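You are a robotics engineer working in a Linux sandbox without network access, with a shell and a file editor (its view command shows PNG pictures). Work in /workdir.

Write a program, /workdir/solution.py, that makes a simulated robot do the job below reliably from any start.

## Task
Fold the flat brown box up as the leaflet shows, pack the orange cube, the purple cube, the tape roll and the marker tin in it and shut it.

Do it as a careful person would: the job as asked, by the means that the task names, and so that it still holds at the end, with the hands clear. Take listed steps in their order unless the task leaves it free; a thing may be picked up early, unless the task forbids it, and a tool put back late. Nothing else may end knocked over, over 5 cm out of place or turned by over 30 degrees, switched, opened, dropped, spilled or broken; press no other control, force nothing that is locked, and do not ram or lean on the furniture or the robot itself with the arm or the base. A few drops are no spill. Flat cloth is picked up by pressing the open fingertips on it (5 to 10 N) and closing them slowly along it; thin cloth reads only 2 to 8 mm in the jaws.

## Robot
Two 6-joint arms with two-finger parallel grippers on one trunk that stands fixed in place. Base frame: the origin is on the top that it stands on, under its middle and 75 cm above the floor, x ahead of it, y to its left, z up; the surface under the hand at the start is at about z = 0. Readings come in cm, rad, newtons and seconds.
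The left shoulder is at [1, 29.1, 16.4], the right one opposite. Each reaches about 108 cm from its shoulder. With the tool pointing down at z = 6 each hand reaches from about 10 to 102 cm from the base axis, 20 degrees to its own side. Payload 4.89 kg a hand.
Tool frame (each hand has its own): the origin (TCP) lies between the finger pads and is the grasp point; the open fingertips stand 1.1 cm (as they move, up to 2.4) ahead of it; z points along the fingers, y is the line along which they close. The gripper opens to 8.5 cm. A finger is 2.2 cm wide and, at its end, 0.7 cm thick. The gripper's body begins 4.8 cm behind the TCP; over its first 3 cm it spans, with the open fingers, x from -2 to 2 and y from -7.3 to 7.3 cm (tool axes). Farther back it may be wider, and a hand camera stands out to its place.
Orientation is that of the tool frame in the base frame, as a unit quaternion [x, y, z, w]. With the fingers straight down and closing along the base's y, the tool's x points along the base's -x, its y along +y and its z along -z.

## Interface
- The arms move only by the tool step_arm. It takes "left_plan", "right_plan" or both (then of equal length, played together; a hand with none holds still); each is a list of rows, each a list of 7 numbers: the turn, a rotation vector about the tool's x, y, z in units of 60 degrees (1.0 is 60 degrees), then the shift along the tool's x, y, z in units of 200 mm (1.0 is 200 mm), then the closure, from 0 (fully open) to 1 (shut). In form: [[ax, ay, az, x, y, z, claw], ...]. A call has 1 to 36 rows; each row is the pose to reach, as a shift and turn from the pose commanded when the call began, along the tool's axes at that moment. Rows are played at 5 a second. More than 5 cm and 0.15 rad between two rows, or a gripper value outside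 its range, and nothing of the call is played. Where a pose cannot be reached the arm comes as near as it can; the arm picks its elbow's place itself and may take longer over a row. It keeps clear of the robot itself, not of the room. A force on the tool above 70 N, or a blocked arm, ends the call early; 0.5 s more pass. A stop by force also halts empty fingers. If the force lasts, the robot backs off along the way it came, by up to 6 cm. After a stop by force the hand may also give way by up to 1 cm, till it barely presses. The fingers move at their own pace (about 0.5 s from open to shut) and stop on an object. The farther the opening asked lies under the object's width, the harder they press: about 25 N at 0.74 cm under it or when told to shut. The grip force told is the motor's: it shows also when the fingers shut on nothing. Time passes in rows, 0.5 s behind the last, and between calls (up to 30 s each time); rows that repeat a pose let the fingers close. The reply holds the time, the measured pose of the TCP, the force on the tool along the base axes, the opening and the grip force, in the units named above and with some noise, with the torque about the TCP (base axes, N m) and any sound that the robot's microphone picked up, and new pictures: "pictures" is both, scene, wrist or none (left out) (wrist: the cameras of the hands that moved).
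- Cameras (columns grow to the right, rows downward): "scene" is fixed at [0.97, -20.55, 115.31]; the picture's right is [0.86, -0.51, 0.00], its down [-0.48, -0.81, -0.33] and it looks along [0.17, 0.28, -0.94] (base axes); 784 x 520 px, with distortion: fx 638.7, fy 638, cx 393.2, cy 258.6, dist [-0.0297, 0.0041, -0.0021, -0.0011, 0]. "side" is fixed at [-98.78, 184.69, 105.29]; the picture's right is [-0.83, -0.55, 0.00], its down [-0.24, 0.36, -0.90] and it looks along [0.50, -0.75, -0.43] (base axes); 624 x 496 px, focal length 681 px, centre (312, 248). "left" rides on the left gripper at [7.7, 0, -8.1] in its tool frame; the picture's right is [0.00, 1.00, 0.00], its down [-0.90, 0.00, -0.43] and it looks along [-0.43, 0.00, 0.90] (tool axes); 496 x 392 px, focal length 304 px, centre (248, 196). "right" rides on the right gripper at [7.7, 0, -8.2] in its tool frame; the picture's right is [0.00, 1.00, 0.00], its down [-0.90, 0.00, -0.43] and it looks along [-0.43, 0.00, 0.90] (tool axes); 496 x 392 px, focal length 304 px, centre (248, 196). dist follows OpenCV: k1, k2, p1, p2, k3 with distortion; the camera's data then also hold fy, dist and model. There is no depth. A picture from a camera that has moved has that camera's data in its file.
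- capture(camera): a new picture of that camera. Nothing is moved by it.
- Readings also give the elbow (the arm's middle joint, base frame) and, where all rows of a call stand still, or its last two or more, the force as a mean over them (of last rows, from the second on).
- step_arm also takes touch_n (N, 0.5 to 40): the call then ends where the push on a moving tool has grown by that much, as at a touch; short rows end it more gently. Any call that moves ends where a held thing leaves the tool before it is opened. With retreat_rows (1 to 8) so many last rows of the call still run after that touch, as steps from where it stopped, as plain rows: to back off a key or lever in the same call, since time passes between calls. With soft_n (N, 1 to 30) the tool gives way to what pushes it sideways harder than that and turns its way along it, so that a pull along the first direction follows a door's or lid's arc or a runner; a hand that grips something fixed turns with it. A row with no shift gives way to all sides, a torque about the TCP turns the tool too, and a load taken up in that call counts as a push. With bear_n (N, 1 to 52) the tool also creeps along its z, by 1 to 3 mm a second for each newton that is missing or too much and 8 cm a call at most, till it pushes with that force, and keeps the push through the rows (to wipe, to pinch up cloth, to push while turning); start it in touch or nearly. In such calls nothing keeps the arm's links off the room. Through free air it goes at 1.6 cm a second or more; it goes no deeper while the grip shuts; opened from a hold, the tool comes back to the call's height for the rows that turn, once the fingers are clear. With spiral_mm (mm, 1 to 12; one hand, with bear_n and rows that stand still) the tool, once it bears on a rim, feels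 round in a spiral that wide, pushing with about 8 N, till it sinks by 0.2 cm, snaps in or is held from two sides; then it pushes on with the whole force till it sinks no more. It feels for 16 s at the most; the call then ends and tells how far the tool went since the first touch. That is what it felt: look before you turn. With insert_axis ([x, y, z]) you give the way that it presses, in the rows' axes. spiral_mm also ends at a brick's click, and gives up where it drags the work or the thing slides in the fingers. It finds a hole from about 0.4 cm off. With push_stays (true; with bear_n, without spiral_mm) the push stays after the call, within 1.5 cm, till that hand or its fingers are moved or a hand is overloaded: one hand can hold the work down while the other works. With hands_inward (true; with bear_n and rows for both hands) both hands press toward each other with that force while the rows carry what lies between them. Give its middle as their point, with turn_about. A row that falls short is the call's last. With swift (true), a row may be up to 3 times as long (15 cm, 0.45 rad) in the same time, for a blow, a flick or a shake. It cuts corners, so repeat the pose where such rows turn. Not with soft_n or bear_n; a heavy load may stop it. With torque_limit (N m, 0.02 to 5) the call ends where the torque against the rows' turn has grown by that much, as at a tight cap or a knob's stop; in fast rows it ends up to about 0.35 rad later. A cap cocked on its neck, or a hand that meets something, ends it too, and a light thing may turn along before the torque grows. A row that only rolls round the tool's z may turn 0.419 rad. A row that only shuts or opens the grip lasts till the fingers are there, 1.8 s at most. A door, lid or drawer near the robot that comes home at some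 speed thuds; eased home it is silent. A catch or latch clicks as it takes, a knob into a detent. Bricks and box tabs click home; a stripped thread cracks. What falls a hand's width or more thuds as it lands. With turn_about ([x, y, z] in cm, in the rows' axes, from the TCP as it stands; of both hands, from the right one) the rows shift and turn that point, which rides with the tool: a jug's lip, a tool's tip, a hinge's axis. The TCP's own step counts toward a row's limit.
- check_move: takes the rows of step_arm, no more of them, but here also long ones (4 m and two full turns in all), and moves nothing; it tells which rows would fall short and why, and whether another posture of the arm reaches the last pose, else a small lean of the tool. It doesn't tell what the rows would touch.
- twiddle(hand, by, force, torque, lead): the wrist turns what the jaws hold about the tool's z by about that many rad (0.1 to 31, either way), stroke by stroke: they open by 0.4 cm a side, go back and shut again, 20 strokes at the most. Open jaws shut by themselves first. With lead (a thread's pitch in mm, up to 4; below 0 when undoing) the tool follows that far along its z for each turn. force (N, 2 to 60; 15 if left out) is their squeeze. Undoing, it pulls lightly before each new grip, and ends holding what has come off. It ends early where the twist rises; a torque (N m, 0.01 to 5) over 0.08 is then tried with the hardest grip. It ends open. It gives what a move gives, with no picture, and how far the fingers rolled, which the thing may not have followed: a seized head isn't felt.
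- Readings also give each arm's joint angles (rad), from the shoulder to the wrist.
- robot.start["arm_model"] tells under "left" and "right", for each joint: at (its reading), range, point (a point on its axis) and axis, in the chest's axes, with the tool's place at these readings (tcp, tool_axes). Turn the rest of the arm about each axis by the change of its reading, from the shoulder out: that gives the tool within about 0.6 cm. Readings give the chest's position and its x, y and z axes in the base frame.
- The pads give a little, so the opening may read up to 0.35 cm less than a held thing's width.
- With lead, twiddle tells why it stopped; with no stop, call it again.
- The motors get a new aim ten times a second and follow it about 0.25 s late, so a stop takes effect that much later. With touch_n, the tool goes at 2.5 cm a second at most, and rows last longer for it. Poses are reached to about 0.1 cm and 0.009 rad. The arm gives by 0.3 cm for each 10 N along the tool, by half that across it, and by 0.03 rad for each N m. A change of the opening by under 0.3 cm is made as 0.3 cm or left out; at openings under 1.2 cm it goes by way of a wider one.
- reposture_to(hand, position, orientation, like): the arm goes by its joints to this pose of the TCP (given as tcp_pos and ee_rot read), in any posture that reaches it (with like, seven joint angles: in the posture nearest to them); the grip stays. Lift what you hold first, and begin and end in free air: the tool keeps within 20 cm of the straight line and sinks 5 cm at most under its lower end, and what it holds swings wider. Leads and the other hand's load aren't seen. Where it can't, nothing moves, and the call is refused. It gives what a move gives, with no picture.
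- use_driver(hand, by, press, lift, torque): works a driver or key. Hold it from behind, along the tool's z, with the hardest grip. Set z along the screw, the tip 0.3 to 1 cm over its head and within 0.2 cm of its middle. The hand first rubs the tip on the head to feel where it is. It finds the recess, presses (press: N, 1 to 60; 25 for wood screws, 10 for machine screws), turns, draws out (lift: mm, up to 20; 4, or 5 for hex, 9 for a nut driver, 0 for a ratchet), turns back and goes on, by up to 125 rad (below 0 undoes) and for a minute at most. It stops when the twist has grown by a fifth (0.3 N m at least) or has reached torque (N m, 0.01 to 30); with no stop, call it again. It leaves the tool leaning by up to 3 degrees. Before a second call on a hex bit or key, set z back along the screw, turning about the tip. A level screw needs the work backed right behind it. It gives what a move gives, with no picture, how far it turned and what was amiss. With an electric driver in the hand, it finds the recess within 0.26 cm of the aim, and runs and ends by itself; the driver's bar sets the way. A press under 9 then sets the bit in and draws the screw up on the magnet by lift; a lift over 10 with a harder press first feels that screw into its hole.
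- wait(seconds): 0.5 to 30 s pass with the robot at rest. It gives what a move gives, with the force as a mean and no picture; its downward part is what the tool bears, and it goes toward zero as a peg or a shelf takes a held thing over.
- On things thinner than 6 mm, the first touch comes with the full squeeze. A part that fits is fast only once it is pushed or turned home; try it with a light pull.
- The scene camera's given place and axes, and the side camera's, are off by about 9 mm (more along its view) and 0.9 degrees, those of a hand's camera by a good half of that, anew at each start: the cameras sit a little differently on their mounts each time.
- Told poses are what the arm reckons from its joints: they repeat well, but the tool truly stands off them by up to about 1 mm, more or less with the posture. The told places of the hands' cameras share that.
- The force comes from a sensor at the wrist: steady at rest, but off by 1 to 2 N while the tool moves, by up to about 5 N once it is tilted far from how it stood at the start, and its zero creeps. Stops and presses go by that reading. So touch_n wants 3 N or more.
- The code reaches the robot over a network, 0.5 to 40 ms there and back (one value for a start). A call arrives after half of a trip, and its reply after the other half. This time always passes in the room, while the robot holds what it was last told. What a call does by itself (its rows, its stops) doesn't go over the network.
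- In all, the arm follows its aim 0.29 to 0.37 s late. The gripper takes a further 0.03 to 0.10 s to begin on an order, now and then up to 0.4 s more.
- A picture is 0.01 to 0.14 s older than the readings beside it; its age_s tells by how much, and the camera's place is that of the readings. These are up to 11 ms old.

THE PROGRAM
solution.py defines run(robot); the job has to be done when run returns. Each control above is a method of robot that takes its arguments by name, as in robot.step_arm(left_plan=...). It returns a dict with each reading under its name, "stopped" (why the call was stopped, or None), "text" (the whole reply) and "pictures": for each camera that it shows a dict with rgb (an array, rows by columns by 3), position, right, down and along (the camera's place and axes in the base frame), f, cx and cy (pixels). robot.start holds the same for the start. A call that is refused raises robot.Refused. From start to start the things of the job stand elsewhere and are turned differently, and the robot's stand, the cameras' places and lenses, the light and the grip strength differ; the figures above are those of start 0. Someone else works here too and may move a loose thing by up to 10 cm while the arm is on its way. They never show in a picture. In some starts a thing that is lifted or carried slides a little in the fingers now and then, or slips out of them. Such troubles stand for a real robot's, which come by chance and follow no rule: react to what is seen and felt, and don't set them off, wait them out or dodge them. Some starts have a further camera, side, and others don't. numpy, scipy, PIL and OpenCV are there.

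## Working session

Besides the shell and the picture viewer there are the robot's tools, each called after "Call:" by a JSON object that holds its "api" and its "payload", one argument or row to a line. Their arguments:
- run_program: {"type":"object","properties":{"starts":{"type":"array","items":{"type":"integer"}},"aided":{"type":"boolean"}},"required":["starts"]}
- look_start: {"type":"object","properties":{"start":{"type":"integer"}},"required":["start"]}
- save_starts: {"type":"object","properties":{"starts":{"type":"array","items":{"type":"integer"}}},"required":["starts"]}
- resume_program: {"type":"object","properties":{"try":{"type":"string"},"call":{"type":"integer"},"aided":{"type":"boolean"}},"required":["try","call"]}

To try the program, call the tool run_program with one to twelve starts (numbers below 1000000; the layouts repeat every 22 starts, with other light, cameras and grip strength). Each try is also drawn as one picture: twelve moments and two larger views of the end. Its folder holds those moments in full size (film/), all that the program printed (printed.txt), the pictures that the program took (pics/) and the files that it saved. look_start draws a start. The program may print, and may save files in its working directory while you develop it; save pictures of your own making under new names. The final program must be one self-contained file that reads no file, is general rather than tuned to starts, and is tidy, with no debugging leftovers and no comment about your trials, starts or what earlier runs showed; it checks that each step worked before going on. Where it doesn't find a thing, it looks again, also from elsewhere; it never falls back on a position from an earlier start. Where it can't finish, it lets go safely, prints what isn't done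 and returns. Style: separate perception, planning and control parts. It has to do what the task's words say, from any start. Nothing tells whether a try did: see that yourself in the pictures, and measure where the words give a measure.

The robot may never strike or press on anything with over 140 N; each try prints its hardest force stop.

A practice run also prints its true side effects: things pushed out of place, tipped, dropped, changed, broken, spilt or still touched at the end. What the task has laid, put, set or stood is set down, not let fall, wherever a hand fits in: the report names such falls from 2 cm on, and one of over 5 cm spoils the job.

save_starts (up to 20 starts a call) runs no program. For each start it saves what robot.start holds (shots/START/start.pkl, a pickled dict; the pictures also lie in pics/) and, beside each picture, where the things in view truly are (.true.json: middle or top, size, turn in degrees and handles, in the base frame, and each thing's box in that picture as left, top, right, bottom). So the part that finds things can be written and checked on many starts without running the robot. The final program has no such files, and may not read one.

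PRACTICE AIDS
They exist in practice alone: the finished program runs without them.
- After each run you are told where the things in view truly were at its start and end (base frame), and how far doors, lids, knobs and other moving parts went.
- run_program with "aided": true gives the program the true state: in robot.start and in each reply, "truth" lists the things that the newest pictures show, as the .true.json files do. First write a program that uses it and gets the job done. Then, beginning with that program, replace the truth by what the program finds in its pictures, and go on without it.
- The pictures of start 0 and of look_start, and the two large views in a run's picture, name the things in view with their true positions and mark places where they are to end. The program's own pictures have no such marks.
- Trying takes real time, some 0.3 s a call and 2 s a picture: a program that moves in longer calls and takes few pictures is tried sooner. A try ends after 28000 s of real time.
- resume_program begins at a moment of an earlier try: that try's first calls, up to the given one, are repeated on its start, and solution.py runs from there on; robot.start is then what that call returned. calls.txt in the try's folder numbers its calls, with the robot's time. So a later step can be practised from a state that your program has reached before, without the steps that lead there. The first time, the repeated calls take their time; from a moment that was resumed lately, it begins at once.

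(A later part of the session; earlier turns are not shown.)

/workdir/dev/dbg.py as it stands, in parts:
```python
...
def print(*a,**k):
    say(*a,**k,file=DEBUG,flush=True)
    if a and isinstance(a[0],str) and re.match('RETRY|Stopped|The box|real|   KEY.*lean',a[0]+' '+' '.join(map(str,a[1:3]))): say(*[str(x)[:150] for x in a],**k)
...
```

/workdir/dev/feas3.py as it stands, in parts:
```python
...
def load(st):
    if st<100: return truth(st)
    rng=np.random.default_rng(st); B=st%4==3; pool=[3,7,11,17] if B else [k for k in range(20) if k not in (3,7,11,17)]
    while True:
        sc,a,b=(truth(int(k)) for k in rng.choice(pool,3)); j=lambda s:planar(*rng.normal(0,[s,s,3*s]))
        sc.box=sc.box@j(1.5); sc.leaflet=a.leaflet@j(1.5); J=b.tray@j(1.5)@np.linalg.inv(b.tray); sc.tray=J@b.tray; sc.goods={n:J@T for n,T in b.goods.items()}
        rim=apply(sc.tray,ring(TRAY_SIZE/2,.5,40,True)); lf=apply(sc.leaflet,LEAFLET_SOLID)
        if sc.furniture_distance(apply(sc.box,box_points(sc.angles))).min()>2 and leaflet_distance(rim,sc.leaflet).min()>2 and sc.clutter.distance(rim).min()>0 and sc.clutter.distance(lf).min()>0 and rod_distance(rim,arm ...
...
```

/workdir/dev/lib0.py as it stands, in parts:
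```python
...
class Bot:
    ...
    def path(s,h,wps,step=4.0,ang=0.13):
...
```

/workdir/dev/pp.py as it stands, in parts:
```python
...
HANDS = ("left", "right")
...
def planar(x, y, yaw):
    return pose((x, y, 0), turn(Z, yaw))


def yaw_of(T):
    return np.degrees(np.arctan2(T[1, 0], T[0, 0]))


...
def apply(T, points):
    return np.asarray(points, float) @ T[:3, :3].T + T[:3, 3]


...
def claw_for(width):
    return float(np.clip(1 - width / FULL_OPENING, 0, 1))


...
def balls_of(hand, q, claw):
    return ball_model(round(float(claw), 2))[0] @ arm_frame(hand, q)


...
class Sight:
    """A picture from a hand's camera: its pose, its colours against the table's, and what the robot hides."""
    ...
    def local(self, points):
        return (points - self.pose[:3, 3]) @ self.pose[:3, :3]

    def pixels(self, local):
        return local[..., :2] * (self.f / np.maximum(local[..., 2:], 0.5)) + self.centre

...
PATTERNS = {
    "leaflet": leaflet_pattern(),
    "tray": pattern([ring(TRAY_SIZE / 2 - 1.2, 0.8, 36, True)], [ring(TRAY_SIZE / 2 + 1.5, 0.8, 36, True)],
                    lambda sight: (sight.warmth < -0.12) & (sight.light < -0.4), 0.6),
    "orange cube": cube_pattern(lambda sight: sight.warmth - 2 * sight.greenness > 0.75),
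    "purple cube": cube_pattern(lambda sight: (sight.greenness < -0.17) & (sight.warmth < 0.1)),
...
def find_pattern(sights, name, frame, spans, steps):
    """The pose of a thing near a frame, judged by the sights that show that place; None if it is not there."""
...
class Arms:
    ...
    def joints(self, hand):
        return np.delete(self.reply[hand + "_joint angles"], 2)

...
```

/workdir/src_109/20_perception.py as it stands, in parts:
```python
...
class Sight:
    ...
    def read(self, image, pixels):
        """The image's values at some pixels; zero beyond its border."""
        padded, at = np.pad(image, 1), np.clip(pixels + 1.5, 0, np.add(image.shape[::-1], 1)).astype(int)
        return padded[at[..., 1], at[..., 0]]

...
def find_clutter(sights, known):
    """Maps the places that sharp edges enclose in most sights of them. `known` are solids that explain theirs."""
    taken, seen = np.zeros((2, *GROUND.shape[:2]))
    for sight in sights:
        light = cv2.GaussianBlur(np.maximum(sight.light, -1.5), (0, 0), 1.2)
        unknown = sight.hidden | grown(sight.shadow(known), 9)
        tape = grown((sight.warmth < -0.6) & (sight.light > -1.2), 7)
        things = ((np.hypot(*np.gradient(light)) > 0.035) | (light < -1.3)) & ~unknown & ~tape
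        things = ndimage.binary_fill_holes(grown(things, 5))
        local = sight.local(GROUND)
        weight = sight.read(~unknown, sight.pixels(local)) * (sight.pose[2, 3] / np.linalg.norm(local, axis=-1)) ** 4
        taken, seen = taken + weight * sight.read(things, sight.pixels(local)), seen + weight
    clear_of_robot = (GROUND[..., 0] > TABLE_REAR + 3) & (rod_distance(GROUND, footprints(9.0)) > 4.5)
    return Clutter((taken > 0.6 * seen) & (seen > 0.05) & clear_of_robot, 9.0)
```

```bash
cd /workdir && cat src/30_motion.py src/50_control.py src/55_eyes.py
```

```text
# ======================================================================================
# Planning: free space
# ======================================================================================
FAR_CORNER = np.array([43.0, 60.0])  # beyond it, on either side, the survey does not tell how tall things are


def corner_distance(points):
    return np.linalg.norm(np.maximum(FAR_CORNER - np.stack([points[..., 0], np.abs(points[..., 1])], -1), 0), axis=-1)


@dataclass
class Scene:
    """What is known of the things on the table."""
    box: np.ndarray = None
    angles: dict = field(default_factory=lambda: dict.fromkeys(PANELS, 0.0))
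    leaflet: np.ndarray = None
    tray: np.ndarray = None
    clutter: Clutter = Clutter(GROUND[..., 0] > 32, 27.0)  # until the table has been seen
    goods: dict = field(default_factory=dict)  # poses of those outside the box
    packed: dict = field(default_factory=dict)  # poses of those inside, in the box's frame
    slack_wing: str = None

    def forget(self, name):
        self.goods.pop(name, None)
        self.packed.pop(name, None)

    def furniture_distance(self, points):
        """Distance to all things but the box."""
        distance = np.minimum.reduce([self.clutter.distance(points), goods_distance(points, self.goods), corner_distance(points)])
        if self.tray is not None:
            distance = np.minimum(distance, tray_distance(points, self.tray))
        return distance if self.leaflet is None else np.minimum(distance, leaflet_distance(points, self.leaflet))

    def box_distance(self, points):
        """Distance to the raised panels of the box."""
        blocks = raised_blocks(self.angles).values() if self.box is not None else ()
        return blocks_distance(points, [(self.box @ T, half) for T, half in blocks])


def own_clearance(hand, q, balls):
    """How far an arm is from its joints' ends (1 cm for 0.015 rad), from itself, the other's foot and the post."""
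    far, fore = GRIPPER | (PARTS == "wrist"), PARTS == "fore"
    room = np.minimum.reduce([
        np.minimum(q - JOINT_LOW, JOINT_HIGH - q).min(-1) / 0.015,
        ball_gaps(balls[..., far, :], RADII[far], balls[..., HEAVY, :], GUARD[HEAVY] + 0.8),
        ball_gaps(balls[..., GRIPPER, :], RADII[GRIPPER], balls[..., fore, :], RADII[fore] + 0.5),
        ball_gaps(balls[..., 6:, :], GUARD[6:], FEET[other(hand)], GUARD[:3]),
        (rod_distance(balls[..., 6:, :], POST) - RADII[6:]).min(-1) - 0.5])
    return np.nan_to_num(room, nan=-99.0)


def clearance(scene, hand, q, claw, neighbour=None):
    """The least room around an arm at joint angles q. `neighbour` holds the other arm's balls; room toward
    it counts for less, as the robot refuses moves that bring its arms close."""
    balls = balls_of(hand, q, claw)
    moving = balls[..., 3:, :]
    room = np.minimum(np.minimum(scene.box_distance(moving), moving[..., 2] - CARD) - BULK[3:],
                      scene.furniture_distance(moving) - GIRTH[3:]).min(-1)
    room = np.minimum(room, own_clearance(hand, q, balls))
    if neighbour is not None:
        room = np.minimum(room, 0.6 * ball_gaps(balls, GUARD, neighbour, GUARD))
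    return np.nan_to_num(room, nan=-99.0)


def way_up(hand, start, height):
    """The poses by which a hand rises from its start. Near a far corner it first draws back toward its shoulder."""
    outward = unit(arm_frame(hand, joints_for(hand, start))[4] * [1, 1, 0])
    for back in range(0, 26, 2):
        way = shifted([start] * 2, [-back * outward, -back * outward + (height - start[2, 3]) * Z])
        if (corner_distance(balls_of(hand, joints_for(hand, way), 0.0)) - GIRTH).min() > 1.0:
            break
    return way


def joint_line(a, b, step=0.04):
    return np.linspace(a, b, int(np.abs(b - a).max() / step) + 2)


def find_route(room_at, start, goal, margin, tries=400):
    """Joint-space corners of a free way from start to goal (two trees that grow toward each other).
    The way keeps `margin` of room, less only near ends that have less. Returns None if there is none."""
    rng = np.random.default_rng(0)
    ends = np.array([start, goal])
    end_room = np.minimum(room_at(ends) - 0.25, margin)

    def free_part(a, b):
        line = joint_line(a, b)
        from_ends = np.linalg.norm(line[:, None] - ends, axis=-1)
        needed = np.minimum((end_room + 2.5 * from_ends).min(1), margin)
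        blocked = np.flatnonzero(room_at(line) < needed)
        return (line, True) if len(blocked) == 0 else (line[:blocked[0]], False)

    if free_part(start, goal)[1]:
        return [start, goal]
    trees = [[[start]], [[goal]]]
    for k in range(tries):
        target = start + rng.uniform() * (goal - start) + rng.normal(0, 0.25 + 0.5 * k / tries, 6) * [1, 1, 1, 1, 0.6, 2]
        joined = []
        for tree in trees:
            branch = min(tree, key=lambda way: np.linalg.norm(way[-1] - target))
            line, whole = free_part(branch[-1], target)
            if len(line) > 2:
                tree.append(branch + [line[-1] if whole else line[-2]])
                target = tree[-1][-1]
            joined.append(tree[-1] if len(line) > 2 and (whole or not joined) else None)
        if all(way is not None for way in joined):
            way = joined[0] + joined[1][-2::-1]
            way = way if way[0] is start else way[::-1]
            for _ in range(30):
                dense = np.concatenate([joint_line(a, b, 0.15)[:-1] for a, b in zip(way, way[1:])] + [[goal]])
                i, j = np.sort(rng.integers(len(dense), size=2))
                if j > i + 1 and free_part(dense[i], dense[j])[1]:
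                    way = [*dense[:i + 1], *dense[j:]]
            return way
        trees.reverse()
    return None


# ======================================================================================
# Control
# ======================================================================================
CEILING = 17.0  # goods are carried under this height where that can be done


class Arms:
    """Moves the hands by poses in the base frame and keeps track of what they were told."""
    MAX_ROWS = 36

    def __init__(self, robot):
        self.robot, self.reply = robot, robot.start
        self.aim = {hand: self.pose(hand) for hand in HANDS}
        self.claw = {hand: round(claw_for(self.width(hand)), 1) for hand in HANDS}
        self.pressing = {hand: 0.0 for hand in HANDS}
        self.carrying = {hand: False for hand in HANDS}
        self.clicks = 0

    def note(self, reply):
        self.reply, self.clicks = reply, self.clicks + str(reply.get("heard")).count("click")

    def pose(self, hand):
        return pose(self.reply[hand + "_tcp_pos"], Rotation.from_quat(self.reply[hand + "_ee_rot"]).as_matrix())

    def joints(self, hand):
        return np.delete(self.reply[hand + "_joint angles"], 2)

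    def force(self, hand):
        return np.array(self.reply[hand + "_contact_force"])

    def width(self, hand):
        return self.reply[hand + "_grip_width"]

    def tip(self, hand):
        return apply(self.pose(hand), [0, 0, tip_ahead(self.claw[hand])])

    def balls(self, hand):
        return balls_of(hand, self.joints(hand), claw_for(self.width(hand)))

    def squeeze(self, hand):
        return self.reply[hand + "_gripper_force"]

    def encode(self, hand, rows):
        moves = np.linalg.inv(self.aim[hand]) @ np.array([T for T, _ in rows])
        turns = Rotation.from_matrix(moves[:, :3, :3]).as_rotvec() / (np.pi / 3)
        return np.column_stack([turns, moves[:, :3, 3] / 20, [claw for _, claw in rows]]).tolist()

    def play(self, hand, rows, partner=(), **options):
        """Plays rows of (pose, claw), with as many `partner` rows for the other hand if they are given.
        Returns whether a touch that was asked for ended them."""
        hitches = 0
        while rows:
            turned = [gap(self.aim[hand], T)[1] > 2.8 for T, _ in rows[:self.MAX_ROWS]] + [True]
            part = rows[:turned.index(True)]
            plans = {hand + "_plan": self.encode(hand, part)}
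            if partner:
                plans[other(hand) + "_plan"] = self.encode(other(hand), partner[-len(rows):][:len(part)])
            try:
                self.note(self.robot.step_arm(**plans, **options))
            except self.robot.Refused as refusal:
                raise Failed(f"a move was refused ({refusal})") from None
            stopped = self.reply["stopped"] or "out of reach" * ("out of reach" in self.reply["text"])
            if stopped and "as much as was asked" not in stopped: print("STOP", stopped, self.joints("left"), self.joints("right"))
            row = re.search(r"row (\d+)", stopped)
            done = min(int(row[1]), len(part)) if row else len(part)
            self.aim[hand], self.claw[hand] = part[done - 1]
            if partner:
                self.aim[other(hand)] = partner[done - 1 - len(rows)][0]
            self.pressing[hand], rows = options.get("bear_n", 0.0), rows[done:]
            if not stopped:
                continue
            self.aim[hand], hitches, helper = self.pose(hand), hitches + 1, other(hand)
            if f"({helper} hand)" in stopped and self.pressing[helper] and hitches < 4:
                self.aim[helper] = self.pose(helper)
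                self.press(helper, 0.8 * self.pressing[helper])
            elif "as much as was asked" in stopped or ("touch_n" in options and "passed its limit" in stopped):
                return True
            elif stopped == "out of reach":
                raise FellShort(f"the {hand} hand did not reach its pose")
            elif "left the tool" not in stopped or self.carrying[hand] or hitches > 8:
                raise Failed(f"the {hand} hand's move ended early ({stopped})")
            rows, partner = self.bridge(self.aim[hand], self.claw[hand], *part[done - 1], 2.0) + rows, ()
        return False

    @staticmethod
    def bridge(start, start_claw, goal, claw, step):
        """The rows of a straight line, at most `step` cm each."""
        distance, angle = gap(start, goal)
        count = int(max(distance / step, angle / min(0.13, 0.06 * step + 0.02))) + 1
        return [(blend(start, goal, k / count), float(start_claw + (claw - start_claw) * k / count))
                for k in range(1, count + 1)]

    def follow(self, hand, poses, claw=None, step=4.0, settle=0, **options):
        """Goes through poses in straight lines and stands for `settle` rows."""
        rows = [(self.aim[hand], self.claw[hand])]
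        for target in zip(poses, np.broadcast_to(self.claw[hand] if claw is None else claw, len(poses))):
            rows += self.bridge(*rows[-1], *target, step)
        return self.play(hand, rows[1:] + rows[-1:] * settle, **options)

    def shift(self, hand, by, **options):
        return self.follow(hand, [shifted(self.aim[hand], by)], **options)

    def feel(self, hand, by, force=4.0, step=0.12):
        """Moves slowly until the hand touches something; returns whether it did."""
        return self.shift(hand, by, step=step, touch_n=force)

    def grip(self, hand, claw):
        self.play(hand, [(self.aim[hand], claw)] * 3)

    def wait(self, seconds):
        self.note(self.robot.wait(seconds=seconds))

    def press(self, hand, force):
        """Bears straight down on what is under the fingertips and keeps doing so while the other hand works.
        As the arm gives it also pushes sideways, so it then yields to that side."""
        options = dict(bear_n=force, push_stays=True, insert_axis=(-Z @ self.aim[hand][:3, :3]).tolist())
        self.play(hand, [(self.aim[hand], self.claw[hand])] * 10, **options)
        f0=self.force(hand); p0=self.pose(hand)[:3,3]
        self.play(hand, [(shifted(self.aim[hand], 0.02 * self.force(hand) * [1, 1, 0]), self.claw[hand])] * 4, **options)
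        print('   press',f0,self.force(hand),self.pose(hand)[:3,3]-p0)
        self.aim[hand] = self.pose(hand)

    def withdraw(self, hand, by):
        """Moves off from a contact, then takes the measured pose as the aim."""
        sunk = -0.035 * self.pressing[hand] * Z
        self.aim[hand] = shifted(self.aim[hand], sunk)
        with suppress(FellShort):
            self.shift(hand, np.asarray(by) - sunk, step=2.0)
        self.aim[hand] = self.pose(hand)

    def travel(self, scene, hand, goal, claw):
        """Takes a hand through free space to a pose, or to joint angles. Returns False if no way is free."""
        start, neighbour = self.joints(hand), self.balls(other(hand))
        end = goal if goal.ndim == 1 else joints_for(hand, goal)
        claws = {claw_for(self.width(hand))} if self.carrying[hand] else {self.claw[hand], claw}
        room_at = lambda q: np.min([clearance(scene, hand, q, c, neighbour) for c in claws], axis=0)
        low_room_at = lambda q: np.minimum(room_at(q), CEILING - tcp_for(hand, q)[..., 2, 3])
        rules = [(low_room_at, 2.0)] * self.carrying[hand] + [(room_at, 2.3), (room_at, 1.2)]
        way = next(filter(None, (find_route(rule, start, end, margin) for rule, margin in rules if rule(end) > 0)), None)
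        if way is None:
            return False
        dense = tcp_for(hand, np.concatenate([joint_line(a, b, 0.008) for a, b in zip(way, way[1:])]))
        self.aim[hand] = last = self.pose(hand)
        rows = []
        for k, T in enumerate(dense):
            distance, angle = gap(last, T)
            if distance > 3.0 or angle > 0.11 or k == len(dense) - 1:
                rows.append((T, claw))
                last = T
        try:
            self.play(hand, rows + rows[-1:])
        except FellShort:
            return False
        self.aim[hand] = self.pose(hand)
        return True


# ======================================================================================
# Perception: keeping the scene up to date
# ======================================================================================
CARRIED = np.concatenate([ring(3.0, z, 8) for z in (-1.0, 3.0)])
TRAY_SOLID = np.concatenate([ring(TRAY_SIZE / 2, z, 24, True) for z in (0, 3.8)])


class Eyes:
    """Takes pictures with the hands' cameras and enters what they show into the scene."""

    def __init__(self, robot, arms, scene):
        self.robot, self.arms, self.scene = robot, arms, scene
        self.mounts, self.neutral = dict.fromkeys(HANDS, np.eye(4)), dict.fromkeys(HANDS)

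    def look(self, hand):
        picture = self.robot.capture(camera=hand)["pictures"][hand]
        sight = Sight(hand, picture, self.mounts[hand], [self.arms.balls(each) for each in HANDS], self.neutral[hand])
        sight.hidden |= sight.shadow([apply(self.arms.pose(each), CARRIED) for each in HANDS if self.arms.carrying[each]])
        self.neutral[hand] = sight.neutral
        return sight

    def find_furniture(self, sights):
        """Finds the leaflet, the flat blank, the tray and the clutter; returns whether all were found.
        The blank's known outline also shows how the cameras truly sit on their mounts."""
        scene = self.scene
        leaflet = find_pattern(sights, "leaflet", planar(44, 0, 0), (27, 48, 60), (1.5, 1.5, 5))
        outlines = [card_outline(sight, leaflet) for sight in sights]
        fit = max((fit_box(outlines, box, scene.angles, {}, loose_mounts=True)
                   for box in box_candidates(outlines, scene.angles, planar(25, 0, 0), (26, 50, 180), 4)), key=lambda fit: fit.overlap)
        print('   survey fit', round(fit.agreement, 2), round(fit.overlap, 2), fit.length)
        if leaflet is None or fit.agreement < 0.85 or fit.length < 200:
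            return False
        self.mounts = {hand: self.mounts[hand] @ fit.mounts[hand] for hand in HANDS}
        for sight in sights:
            sight.pose = sight.pose @ fit.mounts[sight.hand]
        scene.box, scene.leaflet = fit.box, find_pattern(sights, "leaflet", leaflet, (2, 2, 5), (1, 1, 2.5))
        scene.tray = find_pattern(sights, "tray", planar(28, 0, 0), (30, 85, 90), (2, 2, 9))
        if scene.leaflet is None or scene.tray is None:
            return False
        scene.clutter = find_clutter(sights, [apply(leaflet, LEAFLET_SOLID), apply(scene.tray, TRAY_SOLID)]
                                     + [apply(scene.box, slab) for slab in SLABS.values()])
        return True

    def find_box(self, sights, outcomes, spans):
        """Finds where the box lies, within `spans` of where it was, and which outcome, a set of crease angles, it
        shows. The lid, and creases that are far from that outcome, are entered as they are seen.
        Returns whether the box was found."""
        scene, outlines = self.scene, [card_outline(sight, self.scene.leaflet) for sight in sights]
        watched = {name: 25.0 for outcome in outcomes for name in outcome if name != "rim"}
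        shapes = [{**scene.angles, **outcome} for outcome in outcomes]
        sound = lambda fit: fit.agreement > 0.75 and fit.overlap > 0.8 and fit.length > 35

        def best_fit(boxes):
            fits = [(fit_box(outlines, box, angles, {**slack(angles), **watched}), angles) for box in boxes for angles in shapes]
            return max(fits, key=lambda both: both[0].overlap - 0.0005 * departure(both[0].angles, both[1]))

        fit, angles = best_fit([scene.box])
        if not sound(fit) or fit.agreement < 0.85:
            fit, angles = best_fit([scene.box, *box_candidates(outlines, shapes[0], scene.box, spans, 3)])
        print('   fit', round(fit.agreement, 2), round(fit.overlap, 2), fit.length, {n: round(fit.angles[n]) for n in watched})
        if sound(fit):
            as_seen = [name for name in watched if name in ("back", "lid") or abs(fit.angles[name] - angles[name]) > 11]
            scene.angles.update(angles, **{name: fit.angles[name] for name in as_seen})
            scene.box = fit_box(outlines, fit.box, scene.angles, slack(scene.angles)).box
        return sound(fit)

    def confirm_box(self, hands):
        """Refines the box's place from close by; returns False if it is not where it was thought to be."""
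        scene = self.scene
        outlines = [card_outline(self.look(hand), scene.leaflet) for hand in hands]
        fit = fit_box(outlines, scene.box, scene.angles, slack(scene.angles), sway=0.2)
        distance, angle = gap(scene.box, fit.box)
        print('   confirm', round(fit.agreement, 2), round(fit.overlap, 2), fit.length, round(distance, 2), round(np.degrees(angle), 1))
        if fit.length < 12:
            return fit.overlap > 0.6
        if fit.agreement < 0.6 or distance + 15 * angle > 1.5:
            return False
        scene.box = fit.box
        return True

    def find_good(self, sights, name, near, span):
        """Looks for a good within `span` of a pose; returns whether it is there."""
        scene, turns = self.scene, 45 * (GOODS[name].period == 90)
        near, found = shifted(near, (GOODS_LEVEL - near[2, 3]) * Z), None
        for look in (look for look in PATTERNS if look.startswith(name) and found is None):
            found = find_pattern(sights, look, near, (span, span, turns), (0.6, 0.6, 10))
        if found is not None:
            scene.forget(name)
            inside = np.linalg.inv(scene.box) @ found
            if np.abs(inside[:2, 3]).max() < 9:
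                scene.packed[name] = inside
            else:
                scene.goods[name], scene.clutter = found, scene.clutter.cleared(found[:3, 3], GOODS[name].width / 2 + 2.2)
        return found is not None


def slack(angles):
    """How far the creases that bear a raised panel may be off their reckoned angles."""
    return {name: 4.0 for name, panel in PANELS.items() if name != "rim" and (angles[name] or "ear" in name and angles[panel.parent])}


def departure(angles, expected):
    return max(abs(angles[name] - expected[name]) for name in PANELS)
```

```bash
cd /workdir && cat src/70_job.py dev/dbg.py dev/mk.sh; cat runs/109_start59/debug.txt | head -80
```

```text
# ======================================================================================
# The job
# ======================================================================================
# Two rounds of survey poses for the left hand: x, y, the camera's side, and the wrist's lean toward the robot.
SURVEYS = [[(30, 25, 0, 0), (38, 30, 180, 10), (28, 48, 90, 0), (26, 62, 90, 0), (30, 60, 0, 0), (24, 22, 270, 0)],
           [(30, 15, 45, 0), (34, 18, 180, 15), (36, 35, 0, 0), (40, 55, 180, 5), (22, 72, 0, 0), (30, 45, 270, 0)]]
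SURVEY_HEIGHT = 42.0

# For each stroke, the crease angles that it should leave, then those that it leaves when it goes wrong halfway.
OUTCOMES = {**{name: [{name: 84}] for name in SIDES + EARS},
            "inner": [{"front": 47, "rim": 2, "inner": 23}, {"front": 0, "rim": 2, "inner": 65}],
            "roll": [{"front": 90, "rim": 90, "inner": 90}, {"front": 60, "rim": 30, "inner": 70}],
            "flap": [{"flap": 60}],
            **{name: [LET_GO, {"back": 0, "lid": 50}] for name in WINGS},
            "shut": [{"back": 90, "lid": 90}, {"back": 70, "lid": 50}]}


class Job(Folder, Packer):
    """The steps of the job, each checked and repeated if it did not work."""

    def survey(self):
        """Looks over the table and finds the things of the job."""
        arms, scene, eyes = self.arms, self.scene, self.eyes
        for hand in HANDS:
            arms.follow(hand, way_up(hand, arms.pose(hand), SURVEY_HEIGHT + 2), step=2.0)
        for spots in SURVEYS:
            sights = []
            for hand, (x, y, facing, lean) in product(HANDS, spots):
                side = -MIRROR[hand]
                if arms.travel(scene, hand, pose((x, side * y, SURVEY_HEIGHT), upright(side * facing, lean, 180)), 0.0):
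                    sights.append(eyes.look(hand))
            if eyes.find_furniture(sights):
                break
        else:
            raise Failed("the flat box, its leaflet and the tray were not all found")
        unseen = [name for name in GOODS if not eyes.find_good(sights, name, scene.tray, 16)]
        for name in unseen:
            self.search(name, scene.tray)
        blank = apply(scene.box, box_points(scene.angles)[::4])
        for hand, again in product(HANDS, (False, True)):
            with suppress(Failed):
                sights.append(eyes.look(self.view(blank, (34, 40), [hand], again)))
        if not eyes.find_furniture(sights):
            self.inspect()

    def work(self, todo, stroke_for, act, claw=1.0):
        """Makes strokes, and looks at what each did, until `todo` names none."""
        angles, trouble = self.scene.angles, "it does not stay folded"
        for _ in range(len(todo()) + 3):
            if not todo():
                break
            before, name = dict(angles), todo()[0]
            try:
                plan = self.take_up(lambda: [stroke_for(each, angles) for each in todo()], claw)
                name = plan.stroke.name
                act(plan)
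            except Failed as error:
                trouble = error
                print('RETRY', error)
                self.back_off()
            outcomes = OUTCOMES[name]
            self.inspect(*outcomes, *[{key: before[key] for key in outcome} for outcome in outcomes[:1]])
        if todo():
            raise Failed(f"{todo()[0]}: {trouble}")

    def fold_body(self):
        self.work(lambda: self.unfolded(SIDES), flap_stroke, lambda plan: self.fold_flap(plan, 6.0))
        self.work(lambda: self.unfolded(EARS), ear_stroke, self.fold_ear)
        self.work(lambda: ["inner"] * len(self.unfolded(["front"], 30)), flap_stroke, self.raise_front)
        self.work(lambda: ["roll"] * bool(self.unfolded(["front", "rim"], 80)), roll_stroke, self.roll_inner)

    def fold_lid(self):
        self.work(lambda: self.unfolded(["flap"], 40), flap_stroke, lambda plan: self.fold_flap(plan, 3.0))
        self.scene.slack_wing = choose_slack_wing(self.scene)
        print('slack', self.scene.slack_wing)
        chosen = choose_lid_grip(self.scene)
        stroke_for = lambda name, angles: lid_stroke(name, angles, *([] if stands_up(angles) else chosen))
        self.work(lambda: self.unfolded(WINGS, 45), stroke_for, self.fold_back_and_wings, claw_for(RIDING_WIDTH))

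    def pack(self):
        scene = self.scene
        for _ in range(12):
            if not scene.goods:
                self.count_goods()
            if not scene.goods:
                break
            name = next(name for name in GOODS if name in scene.goods)
            near = scene.goods[name]
            try:
                plan = self.make_room(lambda: [pack_stroke(scene, name)])
                print('pack', name, plan.hand, round(plan.room, 1), round(plan.score, 1), 't', round(self.arms.reply['time_s']))
                self.take(plan)
                self.put(plan)
            except Failed as error:
                print('RETRY', error)
                near = next((self.arms.pose(hand) for hand in HANDS if self.arms.carrying[hand]), near)
                self.back_off()
                self.search(name, planar(*near[:2, 3], 0))
        if len(scene.packed) < len(GOODS):
            raise Failed("not in the box: " + ", ".join(name for name in GOODS if name not in scene.packed))

    def close(self):
        self.work(lambda: ["shut"] * bool(self.unfolded(["back"], 75) or slope(self.scene.angles) < 172), shut_stroke, self.shut, STRADDLING_CLAW)


def run(robot):
    arms, scene = Arms(robot), Scene()
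    job = Job(arms, scene, Eyes(robot, arms, scene))
    steps = [("find the things", job.survey), ("fold the box's walls", job.fold_body), ("fold its lid", job.fold_lid),
             ("pack the goods", job.pack), ("shut the box", job.close)]
    for done, (_, step) in enumerate(steps):
        try:
            step()
        except Failed as error:
            with suppress(Failed):
                job.back_off()
            print(f"Stopped, because {error}. Not done:", "; ".join(name for name, _ in steps[done:]))
            return
    print("The box is folded, packed and shut.")


# ---- development harness ----
import pickle,time
np.set_printoptions(precision=2,suppress=True,linewidth=200)
say=print; DEBUG=open('debug.txt','w')
def print(*a,**k):
    say(*a,**k,file=DEBUG,flush=True)
    if a and isinstance(a[0],str) and re.match('RETRY|Stopped|The box|real|   KEY.*lean',a[0]+' '+' '.join(map(str,a[1:3]))): say(*[str(x)[:150] for x in a],**k)
NAMES={'front wall':'front','wall top':'rim','inner wall':'inner','back wall':'back','lid flap':'flap','right lid wing':'right wing','left lid wing':'left wing'}
def short(n): return n.replace('right ','R').replace('left ','L').replace('front ear','FE').replace('back ear','BE')
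class Spy:
    def __init__(s,robot): s.r=robot; s.start=robot.start; s.Refused=robot.Refused; s.last=None; s.n=0; s.keys=set(robot.start)
    def __getattr__(s,name):
        def call(**k):
            r=getattr(s.r,name)(**k); s.n+=1; s.last=r
            if 'left_tcp_pos' in r: CALLS.append((s.n,name,{a:b for a,b in k.items() if 'plan' not in a},{a:b for a,b in r.items() if a not in('pictures','text','truth','arm_model')}))
            for key in r:
                if key not in s.keys and not re.search('taken|stops so far|mean force|still pressing|joints allow|truth|stopped|picture',key): print('   KEY',s.n,key,r[key])
            for line in r['text'].split('\n'):
                if re.search('click|thud|sound|heard|crack',line): print('   SOUND',s.n,line[:200])
            return r
        return call
LOG=[]; LAST={}; CALLS=[]
def report(eyes,tag):
    seen={}; sc=eyes.scene
    for t in eyes.robot.last.get('truth') or []:
        n=t['name']
        if n=='flat brown box' and sc.box is not None:
            d=np.linalg.inv(planar(*t['centre'][:2],t['yaw']))@sc.box; seen['err']=(round(float(d[0,3]),1),round(float(d[1,3]),1),round(float(yaw_of(d))),t['tilt'])
        elif n.startswith('flat brown') and 'now' in t: seen[short(NAMES.get(n[15:],n[15:]))]=t['now']
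    ch={k:v for k,v in seen.items() if type(v)==tuple or abs(v-LAST.get(k,0))>1.5}; LAST.update(ch)
    if ch: print('      T',tag,' '.join(f'{k}={v}' for k,v in sorted(ch.items())))
def spied(name):
    f=getattr(Eyes,name)
    def g(s,*a,**k):
        out=f(s,*a,**k); sc=s.scene
        if name=='look':
            p=dict(s.robot.last['pictures'][a[0]]); p['rgb']=cv2.imencode('.jpg',p['rgb'],[cv2.IMWRITE_JPEG_QUALITY,97,cv2.IMWRITE_JPEG_SAMPLING_FACTOR,cv2.IMWRITE_JPEG_SAMPLING_FACTOR_444])[1]
            import sys; LOG.append(dict(tag=sys._getframe(1).f_code.co_name,call=s.robot.n,hand=a[0],pic=p,truth=s.robot.last.get('truth'),box=sc.box,angles=dict(sc.angles),leaflet=sc.leaflet,tray=sc.tray,goods=dict(sc.goods),packed=dict(sc.packed),mounts=dict(s.mounts),neutral=dict(s.neutral),clutter=sc.clutter.distances<0,carrying=dict(s.arms.carrying),reply={k:v for k,v in s.arms.reply.items() if k not in('pictures','text','truth','arm_model')},claw=dict(s.arms.claw)))
        else:
            if name!='confirm_box' or not out: print('     =',name,out,'call',s.robot.n,'log',len(LOG)-1,sc.box is not None and (sc.box[:2,3].round(1).tolist(),round(yaw_of(sc.box))))
            report(s,name)
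        return out
    setattr(Eyes,name,g)
for _n in ('look','find_box','confirm_box','find_furniture'): spied(_n)
def check(s,sc,tag='',h=None):
    box=sc.box; print('  ',tag,apply(np.linalg.inv(box),s.arms.tip(h)).round(1),'F',(box[:3,:3].T@s.arms.force(h)).round(1),'w',s.arms.width(h),'call',s.robot.n)
    if 'truth' in s.robot.start and tag in CHECKS: s.look(h); report(s,tag)
CHECKS=('ratchet','ridden','back up','held','wing','shut','on','push')
Eyes.check=check
_run=run
def run(robot):
    t0=time.time()
    try:
        spy=Spy(robot); _run(spy)
        if 'truth' in robot.start and LOG:
            for _ in range(2):
                spy.wait(seconds=30); spy.capture(camera=LOG[-1]['hand'])
                say('later',{short(NAMES.get(t['name'][15:],t['name'][15:])):t['now'] for t in spy.last['truth'] if re.search('lid|back wall|side',t['name']) and 'now' in t})
    finally: pickle.dump(LOG,open('log.pkl','wb')); pickle.dump(CALLS,open('calls.pkl','wb')); print('real',time.time()-t0)
#!/bin/bash
cd /workdir; cat src/*.py > dev/pp.py; cat src/*.py dev/dbg.py ${1:+dev/$1.py} > solution.py; python3 -m py_compile solution.py
   pattern leaflet 0.5
   survey fit 0.99 0.66 573.0
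     = find_furniture False call 32 log 11 False
   pattern leaflet 0.5
   survey fit 0.97 0.6 430.5
     = find_furniture False call 64 log 23 False
Stopped, because the flat box, its leaflet and the tray were not all found. Not done: find the things; fold the box's walls; fold its lid; pack the goods; shut the box
real 248.63390851020813
```

```bash
cd /workdir && sed -i 's/rod_distance(GROUND, footprints(9.0))/rod_distance(GROUND, POST_FOOTPRINT + arm_feet(9.0))/' src/20_perception.py && cat > dev/und.py <<'EOF'
# undefined / unused names check
import ast,sys,builtins,symtable
src=open(sys.argv[1]).read(); tree=ast.parse(src)
top=symtable.symtable(src,'x','exec')
defined={s.get_name() for s in top.get_symbols() if s.is_assigned() or s.is_imported() or s.is_namespace()}
used=set()
def walk(t):
    for s in t.get_symbols():
        if s.is_referenced() and (s.is_global() or t is top):
            used.add(s.get_name())
            if s.get_name() not in defined and not hasattr(builtins,s.get_name()): print('UNDEFINED',s.get_name(),'in',t.get_name(),t.get_lineno())
    for c in t.get_children(): walk(c)
walk(top)
print('unused globals:',sorted(defined-used))
attrs={n.attr for n in ast.walk(tree) if isinstance(n,ast.Attribute)}
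meths=set(); sets=set()
for n in ast.walk(tree):
    if isinstance(n,ast.ClassDef):
        for b in n.body:
            if isinstance(b,ast.FunctionDef):
                meths.add(b.name)
                if b.name not in attrs and not b.name.startswith('__'): print('unused method',n.name,b.name)
            if isinstance(b,ast.AnnAssign): sets.add(b.target.id)
            if isinstance(b,ast.Assign):
                for t in ast.walk(b.targets[0]):
                    if isinstance(t,ast.Name): sets.add(t.id)
    if isinstance(n,ast.Attribute) and isinstance(n.ctx,ast.Store): sets.add(n.attr)
for n in ast.walk(tree):
    if isinstance(n,ast.Attribute) and isinstance(n.value,ast.Name) and n.value.id in('self','arms','eyes','scene','job','table') and n.attr not in meths|sets: print('unknown attr',n.value.id,n.attr,n.lineno)
# unused locals
for f in ast.walk(tree):
    if isinstance(f,ast.FunctionDef):
        st={n.id for n in ast.walk(f) if isinstance(n,ast.Name) and isinstance(n.ctx,ast.Store)}|{a.arg for a in f.args.args}
        ld={n.id for n in ast.walk(f) if isinstance(n,ast.Name) and isinstance(n.ctx,ast.Load)}
        un=st-ld-{'_','self'}
        if un: print('unused locals',f.name,un)
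EOF
bash dev/mk.sh; python3 dev/und.py dev/pp.py; cat dev/lg.py; python3 dev/lg.py 109_start59 s59 4 0.8 0 1 2 3 4 5 6 7 8 9 10 11
```

```text
unused globals: ['optimize', 'panel', 'run']
import pickle,sys,cv2,numpy as np
# lg.py run  -> list ; lg.py run out cols scale idx...
L=pickle.load(open(f'/workdir/runs/{sys.argv[1]}/log.pkl','rb'))
if len(sys.argv)==2: print(' '.join(f"{i}:{e['tag'].replace(' ','_')}/{e['hand'][0]}" for i,e in enumerate(L))); sys.exit()
cols,sc=int(sys.argv[3]),float(sys.argv[4]); ims=[]
for i in map(int,sys.argv[5:]):
    e=L[i]; im=cv2.imdecode(e['pic']['rgb'],1)[...,::-1].copy(); im=cv2.resize(im,(int(496*sc),int(392*sc)),interpolation=cv2.INTER_CUBIC if sc>1 else cv2.INTER_AREA)
    im=np.clip(im.astype(float)*min(2.0,235/np.percentile(im,99)),0,255).astype(np.uint8)
    cv2.putText(im,f"{i} {e['tag']} {e['hand']}",(4,14),0,0.5,(0,255,255),1); ims.append(im)
ims+=[0*ims[0]]*(-len(ims)%cols)
cv2.imwrite(f'/workdir/view/{sys.argv[2]}.png',np.vstack([np.hstack(ims[k:k+cols]) for k in range(0,len(ims),cols)]))
```

View /workdir/view/s59.png

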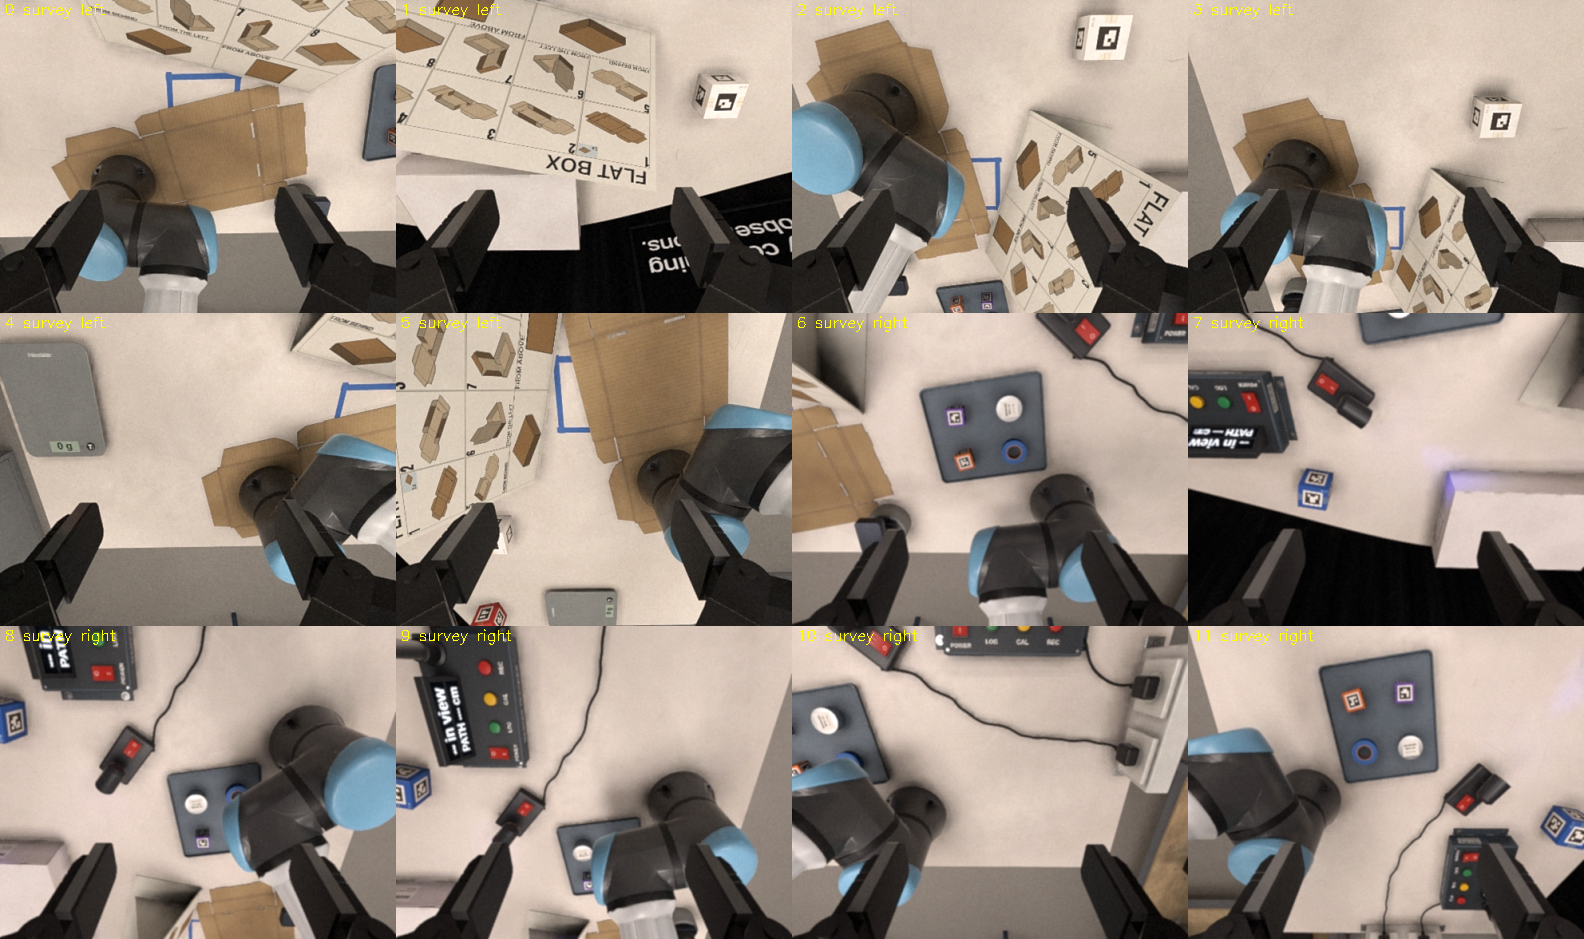

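```bash
cd /workdir && grep -h "pattern leaflet" runs/10[79]_start*/debug.txt | head -60 | tr '\n' ' '; cat dev/st.py; python3 - <<'EOF'
import pickle
L=pickle.load(open('/workdir/runs/109_start59/log.pkl','rb'))
for e in L[:3]:
    for t in e['truth']:
        if 'leaf' in t['name']: print(t)
EOF
```

```text
   pattern leaflet 0.93    pattern leaflet 0.95    pattern leaflet 0.97    pattern leaflet 0.92    pattern leaflet 0.79    pattern leaflet 0.95    pattern leaflet 0.93    pattern leaflet 0.92    pattern leaflet 0.79    pattern leaflet 0.94    pattern leaflet 0.98    pattern leaflet 0.94    pattern leaflet 0.52    pattern leaflet 0.93    pattern leaflet 0.95    pattern leaflet 0.9    pattern leaflet 0.93    pattern leaflet 0.94    pattern leaflet 0.96    pattern leaflet 0.97    pattern leaflet 0.88    pattern leaflet 0.99    pattern leaflet 0.94    pattern leaflet 0.96    pattern leaflet 0.98    pattern leaflet 0.94    pattern leaflet 0.97    pattern leaflet 0.94    pattern leaflet 0.86    pattern leaflet 0.93    pattern leaflet 0.93    pattern leaflet 0.92    pattern leaflet 0.71    pattern leaflet 0.86    pattern leaflet 0.87    pattern leaflet 0.88    pattern leaflet 0.77    pattern leaflet 0.98    pattern leaflet 0.98    pattern leaflet 0.96    pattern leaflet 0.73    pattern leaflet 0.94    pattern leaflet 0.93    pattern leaflet 0.97    pattern leaflet 0.5    pattern leaflet 0.5    pattern leaflet 0.66    pattern leaflet 0.97    pattern leaflet 0.91    pattern leaflet 0.93    pattern leaflet 0.92    pattern leaflet 0.98    pattern leaflet 0.8    pattern leaflet 0.91    pattern leaflet 0.68    pattern leaflet 0.81    pattern leaflet 0.93    pattern leaflet 0.98    pattern leaflet 0.93    pattern leaflet 0.96 import sys; sys.path.insert(0,'/workdir/dev')
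from pp import *
import pickle,time
np.set_printoptions(precision=2,suppress=True,linewidth=200)
def entry(run,i):
    L=pickle.load(open(f'/workdir/runs/{run}/log.pkl','rb')); e=L[i]
    return Scene(e['box'],dict(e['angles']),e['leaflet'],e['tray'],Clutter(e['clutter'],9.0),e['goods'],e['packed']),e
def joints(e,h): return np.delete(e['reply'][h+'_joint angles'],2)
def parts(sc,hand,poses,claw,tall):
    q=joints_for(hand,poses); balls=balls_of(hand,q,claw)
    far, fore = GRIPPER | (PARTS == "wrist"), PARTS == "fore"
    d=dict(joint=np.minimum(q - JOINT_LOW, JOINT_HIGH - q).min(-1) / 0.015,
      self=ball_gaps(balls[..., far, :], RADII[far], balls[..., HEAVY, :], GUARD[HEAVY] + 0.8),
      fore=ball_gaps(balls[..., GRIPPER, :], RADII[GRIPPER], balls[..., fore, :], RADII[fore] + 0.5),
      foot=ball_gaps(balls[..., 6:, :], GUARD[6:], FEET[other(hand)], GUARD[:3]),
      post=(rod_distance(balls[..., 6:, :], POST) - RADII[6:]).min(-1) - 0.5,
      furn=(sc.furniture_distance(balls[..., 3:, :]) - RADII[3:]).min(-1),
      tall=(blocks_distance(balls[..., ~GRIPPER, :], tall) - BULK[~GRIPPER]).min(-1))
    return {k:(round(float(v.min()),1),int(v.argmin())) for k,v in d.items() if v.min()<2.5},balls
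{'name': 'flat box leaflet', 'centre': [41.2, 19.2, 13.3], 'size': [42.0, 19.3, 26.5], 'yaw': -104.0, 'tilt': 0, 'foot_top_z': [0.0, 26.5]}
{'name': 'flat box leaflet', 'centre': [41.2, 19.2, 13.3], 'size': [42.0, 19.3, 26.5], 'yaw': -104.0, 'tilt': 0, 'foot_top_z': [0.0, 26.5]}
```

```bash
cd /workdir && ls dev; ls runs | tr '\n' ' ' | tail -c 1500; grep -l "pattern leaflet" runs/*/debug.txt | while read f; do echo -n "$(dirname $f | cut -d/ -f2):$(grep 'pattern leaflet' $f | awk '{print $3}' | tr '\n' ',') "; done
```

```text
c1.py
c2.py
c3.py
c4.py
c5.py
c6.py
c7.py
cl.py
dbg.py
e1.py
e2.py
ed.py
f2.py
feas.py
feas2.py
feas3.py
feas4.py
feas5.py
feas6.py
feas7.py
feas8.py
frozen.py
g1.py
g2.py
g3.py
guard.py
h1.py
kin.py
layouts.py
lg.py
lib0.py
m.py
mk.sh
mkp.sh
mont.py
o1.py
o2.py
o3.py
o4.py
or1.py
ortho.py
p1.py
p2.py
p3.py
p4.py
p5.py
p6.py
p7.py
pl.py
pp.py
pr1.py
r1.py
r2.py
rd.py
res.py
rt.py
s1.py
s2.py
sh1.py
st.py
state.py
t1.py
t10.py
t11.py
t12.py
t13.py
t14.py
t15.py
t2.py
t3.py
t4.py
t5.py
t6.py
t7.py
t8.py
t9.py
t_lid.py
t_shut.py
t_shut2.py
t_shut3.py
t_shut4.py
t_state.py
t_tin.py
t_watch.py
tin1.py
tin2.py
tin3.py
tin4.py
tin5.py
tmp.py
und.py
w1.py
x1.py
x10.py
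x11.py
x12.py
x13.py
x14.py
x15.py
x16.py
x17.py
x18.py
x19.py
x2.py
x20.py
x21.py
x3.py
x4.py
x5.py
x6.py
x7.py
x8.py
x9.py
x_lib.py
xl.py
xr.py
y_lib.py
z1.py
z2.py
11 047_start11 048_start11 049_start11 050_start11 051_start11 052_start11 053_start11 054_start11 055_start11 056_start11 057_start11 058_start11 059_start11 060_start11 061_start11 062_start11 063_start11 064_start11 065_start11 066_start11 067_start0 067_start11 068_start0 068_start11 068_start7 069_start0 070_start0 071_start1 071_start15 071_start17 071_start8 072_start1 073_start15 074_start1 075_start0 075_start11 075_start12 075_start4 076_start11 077_start11 078_start11 079_start11 080_start0 080_start11 080_start13 080_start6 081_start0 081_start11 081_start13 081_start3 081_start6 081_start9 082_start9 083_start9 084_start9 085_start9 086_start11 086_start15 086_start3 086_start6 086_start8 086_start9 087_start8 088_start8 089_start8 090_start8 091_start8 092_start8 093_start20 093_start21 093_start23 093_start26 093_start27 093_start29 093_start32 093_start34 093_start36 093_start38 093_start39 093_start41 094_start8 095_start8 096_start8 097_start8 098_start8 099_start8 100_start39 101_start8 102_start8 103_start8 104_start8 105_start8 106_start0 106_start1 106_start11 106_start15 106_start2 106_start21 106_start3 106_start4 106_start5 106_start7 106_start8 106_start9 107_start44 107_start45 107_start46 107_start47 107_start48 107_start51 107_start52 107_start53 107_start54 107_start57 107_start59 107_start64 108_start59 109_start59 109_start67 109_start69 109_start70 109_start71 109_start75 109_start76 109_start79 109_start81 109_start82 109_start83 109_start87 086_start11:0.66,0.98,0.92,0.97, 086_start15:0.9,0.95,0.94,0.95, 086_start3:0.83,0.96,0.91,0.95, 086_start6:1.0,0.94,0.96,0.98, 086_start8:0.88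,0.92,0.89,0.94, 086_start9:0.67,0.97,0.94,0.93, 093_start20:0.92,0.96,0.98,0.97, 093_start21:0.6,0.94,0.91,0.93, 093_start23:0.82,0.97,0.95,0.96, 093_start26:0.66,0.93,0.93,0.93, 093_start27:0.87,0.89,0.87,0.93, 093_start29:0.77,0.98,0.96,0.97, 093_start32:0.79,0.91,0.98,0.93, 093_start34:0.75,0.99,1.0,0.99, 093_start36:0.5,0.71,0.94,0.91,0.94, 093_start38:0.68,0.9,0.82,0.89, 093_start39:0.86,0.97,0.91,0.96, 093_start41:0.64,0.91,0.91,0.93, 106_start0:0.9,0.98,0.96,0.96, 106_start1:0.91,0.96,0.96,0.97, 106_start11:0.72,0.93,0.91,0.98, 106_start15:0.9,0.95,0.93,0.95, 106_start2:0.87,0.91,0.93,0.93, 106_start21:0.64,0.94,0.91,0.95, 106_start3:0.77,0.95,0.91,0.96, 106_start4:0.79,0.94,0.94,0.94, 106_start5:0.86,0.95,0.97,0.95, 106_start7:0.9,0.95,0.94,0.95, 106_start8:0.87,0.93,0.95,0.97, 106_start9:0.68,0.94,0.88,0.91, 107_start44:0.93,0.95,0.97,0.92, 107_start45:0.79,0.95,0.93,0.92, 107_start46:0.79,0.94,0.98,0.94, 107_start47:0.52,0.93,0.95,0.9, 107_start48:0.93,0.94,0.96,0.97, 107_start51:0.88,0.99,0.94,0.96, 107_start52:0.98,0.94,0.97,0.94, 107_start53:0.86,0.93,0.93,0.92, 107_start54:0.71,0.86,0.87,0.88, 107_start57:0.77,0.98,0.98,0.96, 107_start64:0.73,0.94,0.93,0.97, 109_start59:0.5,0.5, 109_start67:0.66,0.97, 109_start69:0.91,0.93, 109_start70:0.92,0.98, 109_start71:0.8,0.91, 109_start75:0.68,0.81, 109_start76:0.93,0.98, 109_start79:0.93,0.96, 109_start81:0.87,0.95, 109_start82:0.88,0.93, 109_start83:0.88,0.96, 109_start87:0.8,0.97, 
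```

```bash
cd /workdir && cat > dev/sv.py <<'EOF'
import sys; sys.path.insert(0,'/workdir/dev')
from st import *
import pp
def sights_of(run,idx,mounts=None):
    L=pickle.load(open(f'/workdir/runs/{run}/log.pkl','rb')); out=[]; neutral=dict.fromkeys(HANDS)
    for i in idx:
        if i>=len(L): break
        e=L[i]
        if e['tag']!='survey' or e['box'] is not None: break
        p=dict(e['pic']); p['rgb']=cv2.imdecode(p['rgb'],1)
        balls=[balls_of(h,joints(e,h),claw_for(e['reply'][h+'_grip_width'])) for h in HANDS]
        s=Sight(e['hand'],p,np.eye(4),balls,neutral[e['hand']]); neutral[e['hand']]=s.neutral; out.append(s)
    truth={t['name']:t for e in L[:12] for t in e['truth'] or []}
    return out,truth
if __name__=='__main__':
    S,truth=sights_of('109_start59',range(12))
    PATTERNS['leaflet']=PATTERNS['leaflet']._replace(least=0.0)
    t=time.time(); lf=find_pattern(S, "leaflet", planar(44, 0, 0), (27, 48, 60), (1.5, 1.5, 5)); print(lf[:2,3],yaw_of(lf),truth['flat box leaflet'],time.time()-t)
    ims=[]
    pts,signs,_,_=PATTERNS['leaflet']
    for s in S[:6]:
        im=cv2.cvtColor(np.clip(128+s.warmth*250,0,255).astype(np.uint8),cv2.COLOR_GRAY2BGR); im[s.warmth>0.3,0]=0
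        for p,g in zip(s.pixels(s.local(apply(lf,pts))),signs): cv2.circle(im,tuple(int(v) for v in p),2,(0,0,255) if g>0 else (255,0,0),-1)
        ims.append(im); print(s.neutral)
    cv2.imwrite('view/a.png',np.vstack([np.hstack(ims[:3]),np.hstack(ims[3:])]))
EOF
OMP_NUM_THREADS=1 python3 dev/sv.py
```

```text
   pattern leaflet 0.44
[32.  23.1] -14.999999999999998 {'name': 'flat box leaflet', 'centre': [41.2, 19.2, 13.3], 'size': [42.0, 19.3, 26.5], 'yaw': -104.0, 'tilt': 0, 'foot_top_z': [0.0, 26.5]} 2.597745418548584
[0.16 0.  ]
[0.16 0.  ]
[0.16 0.  ]
[0.16 0.  ]
[0.16 0.  ]
[0.16 0.  ]
```

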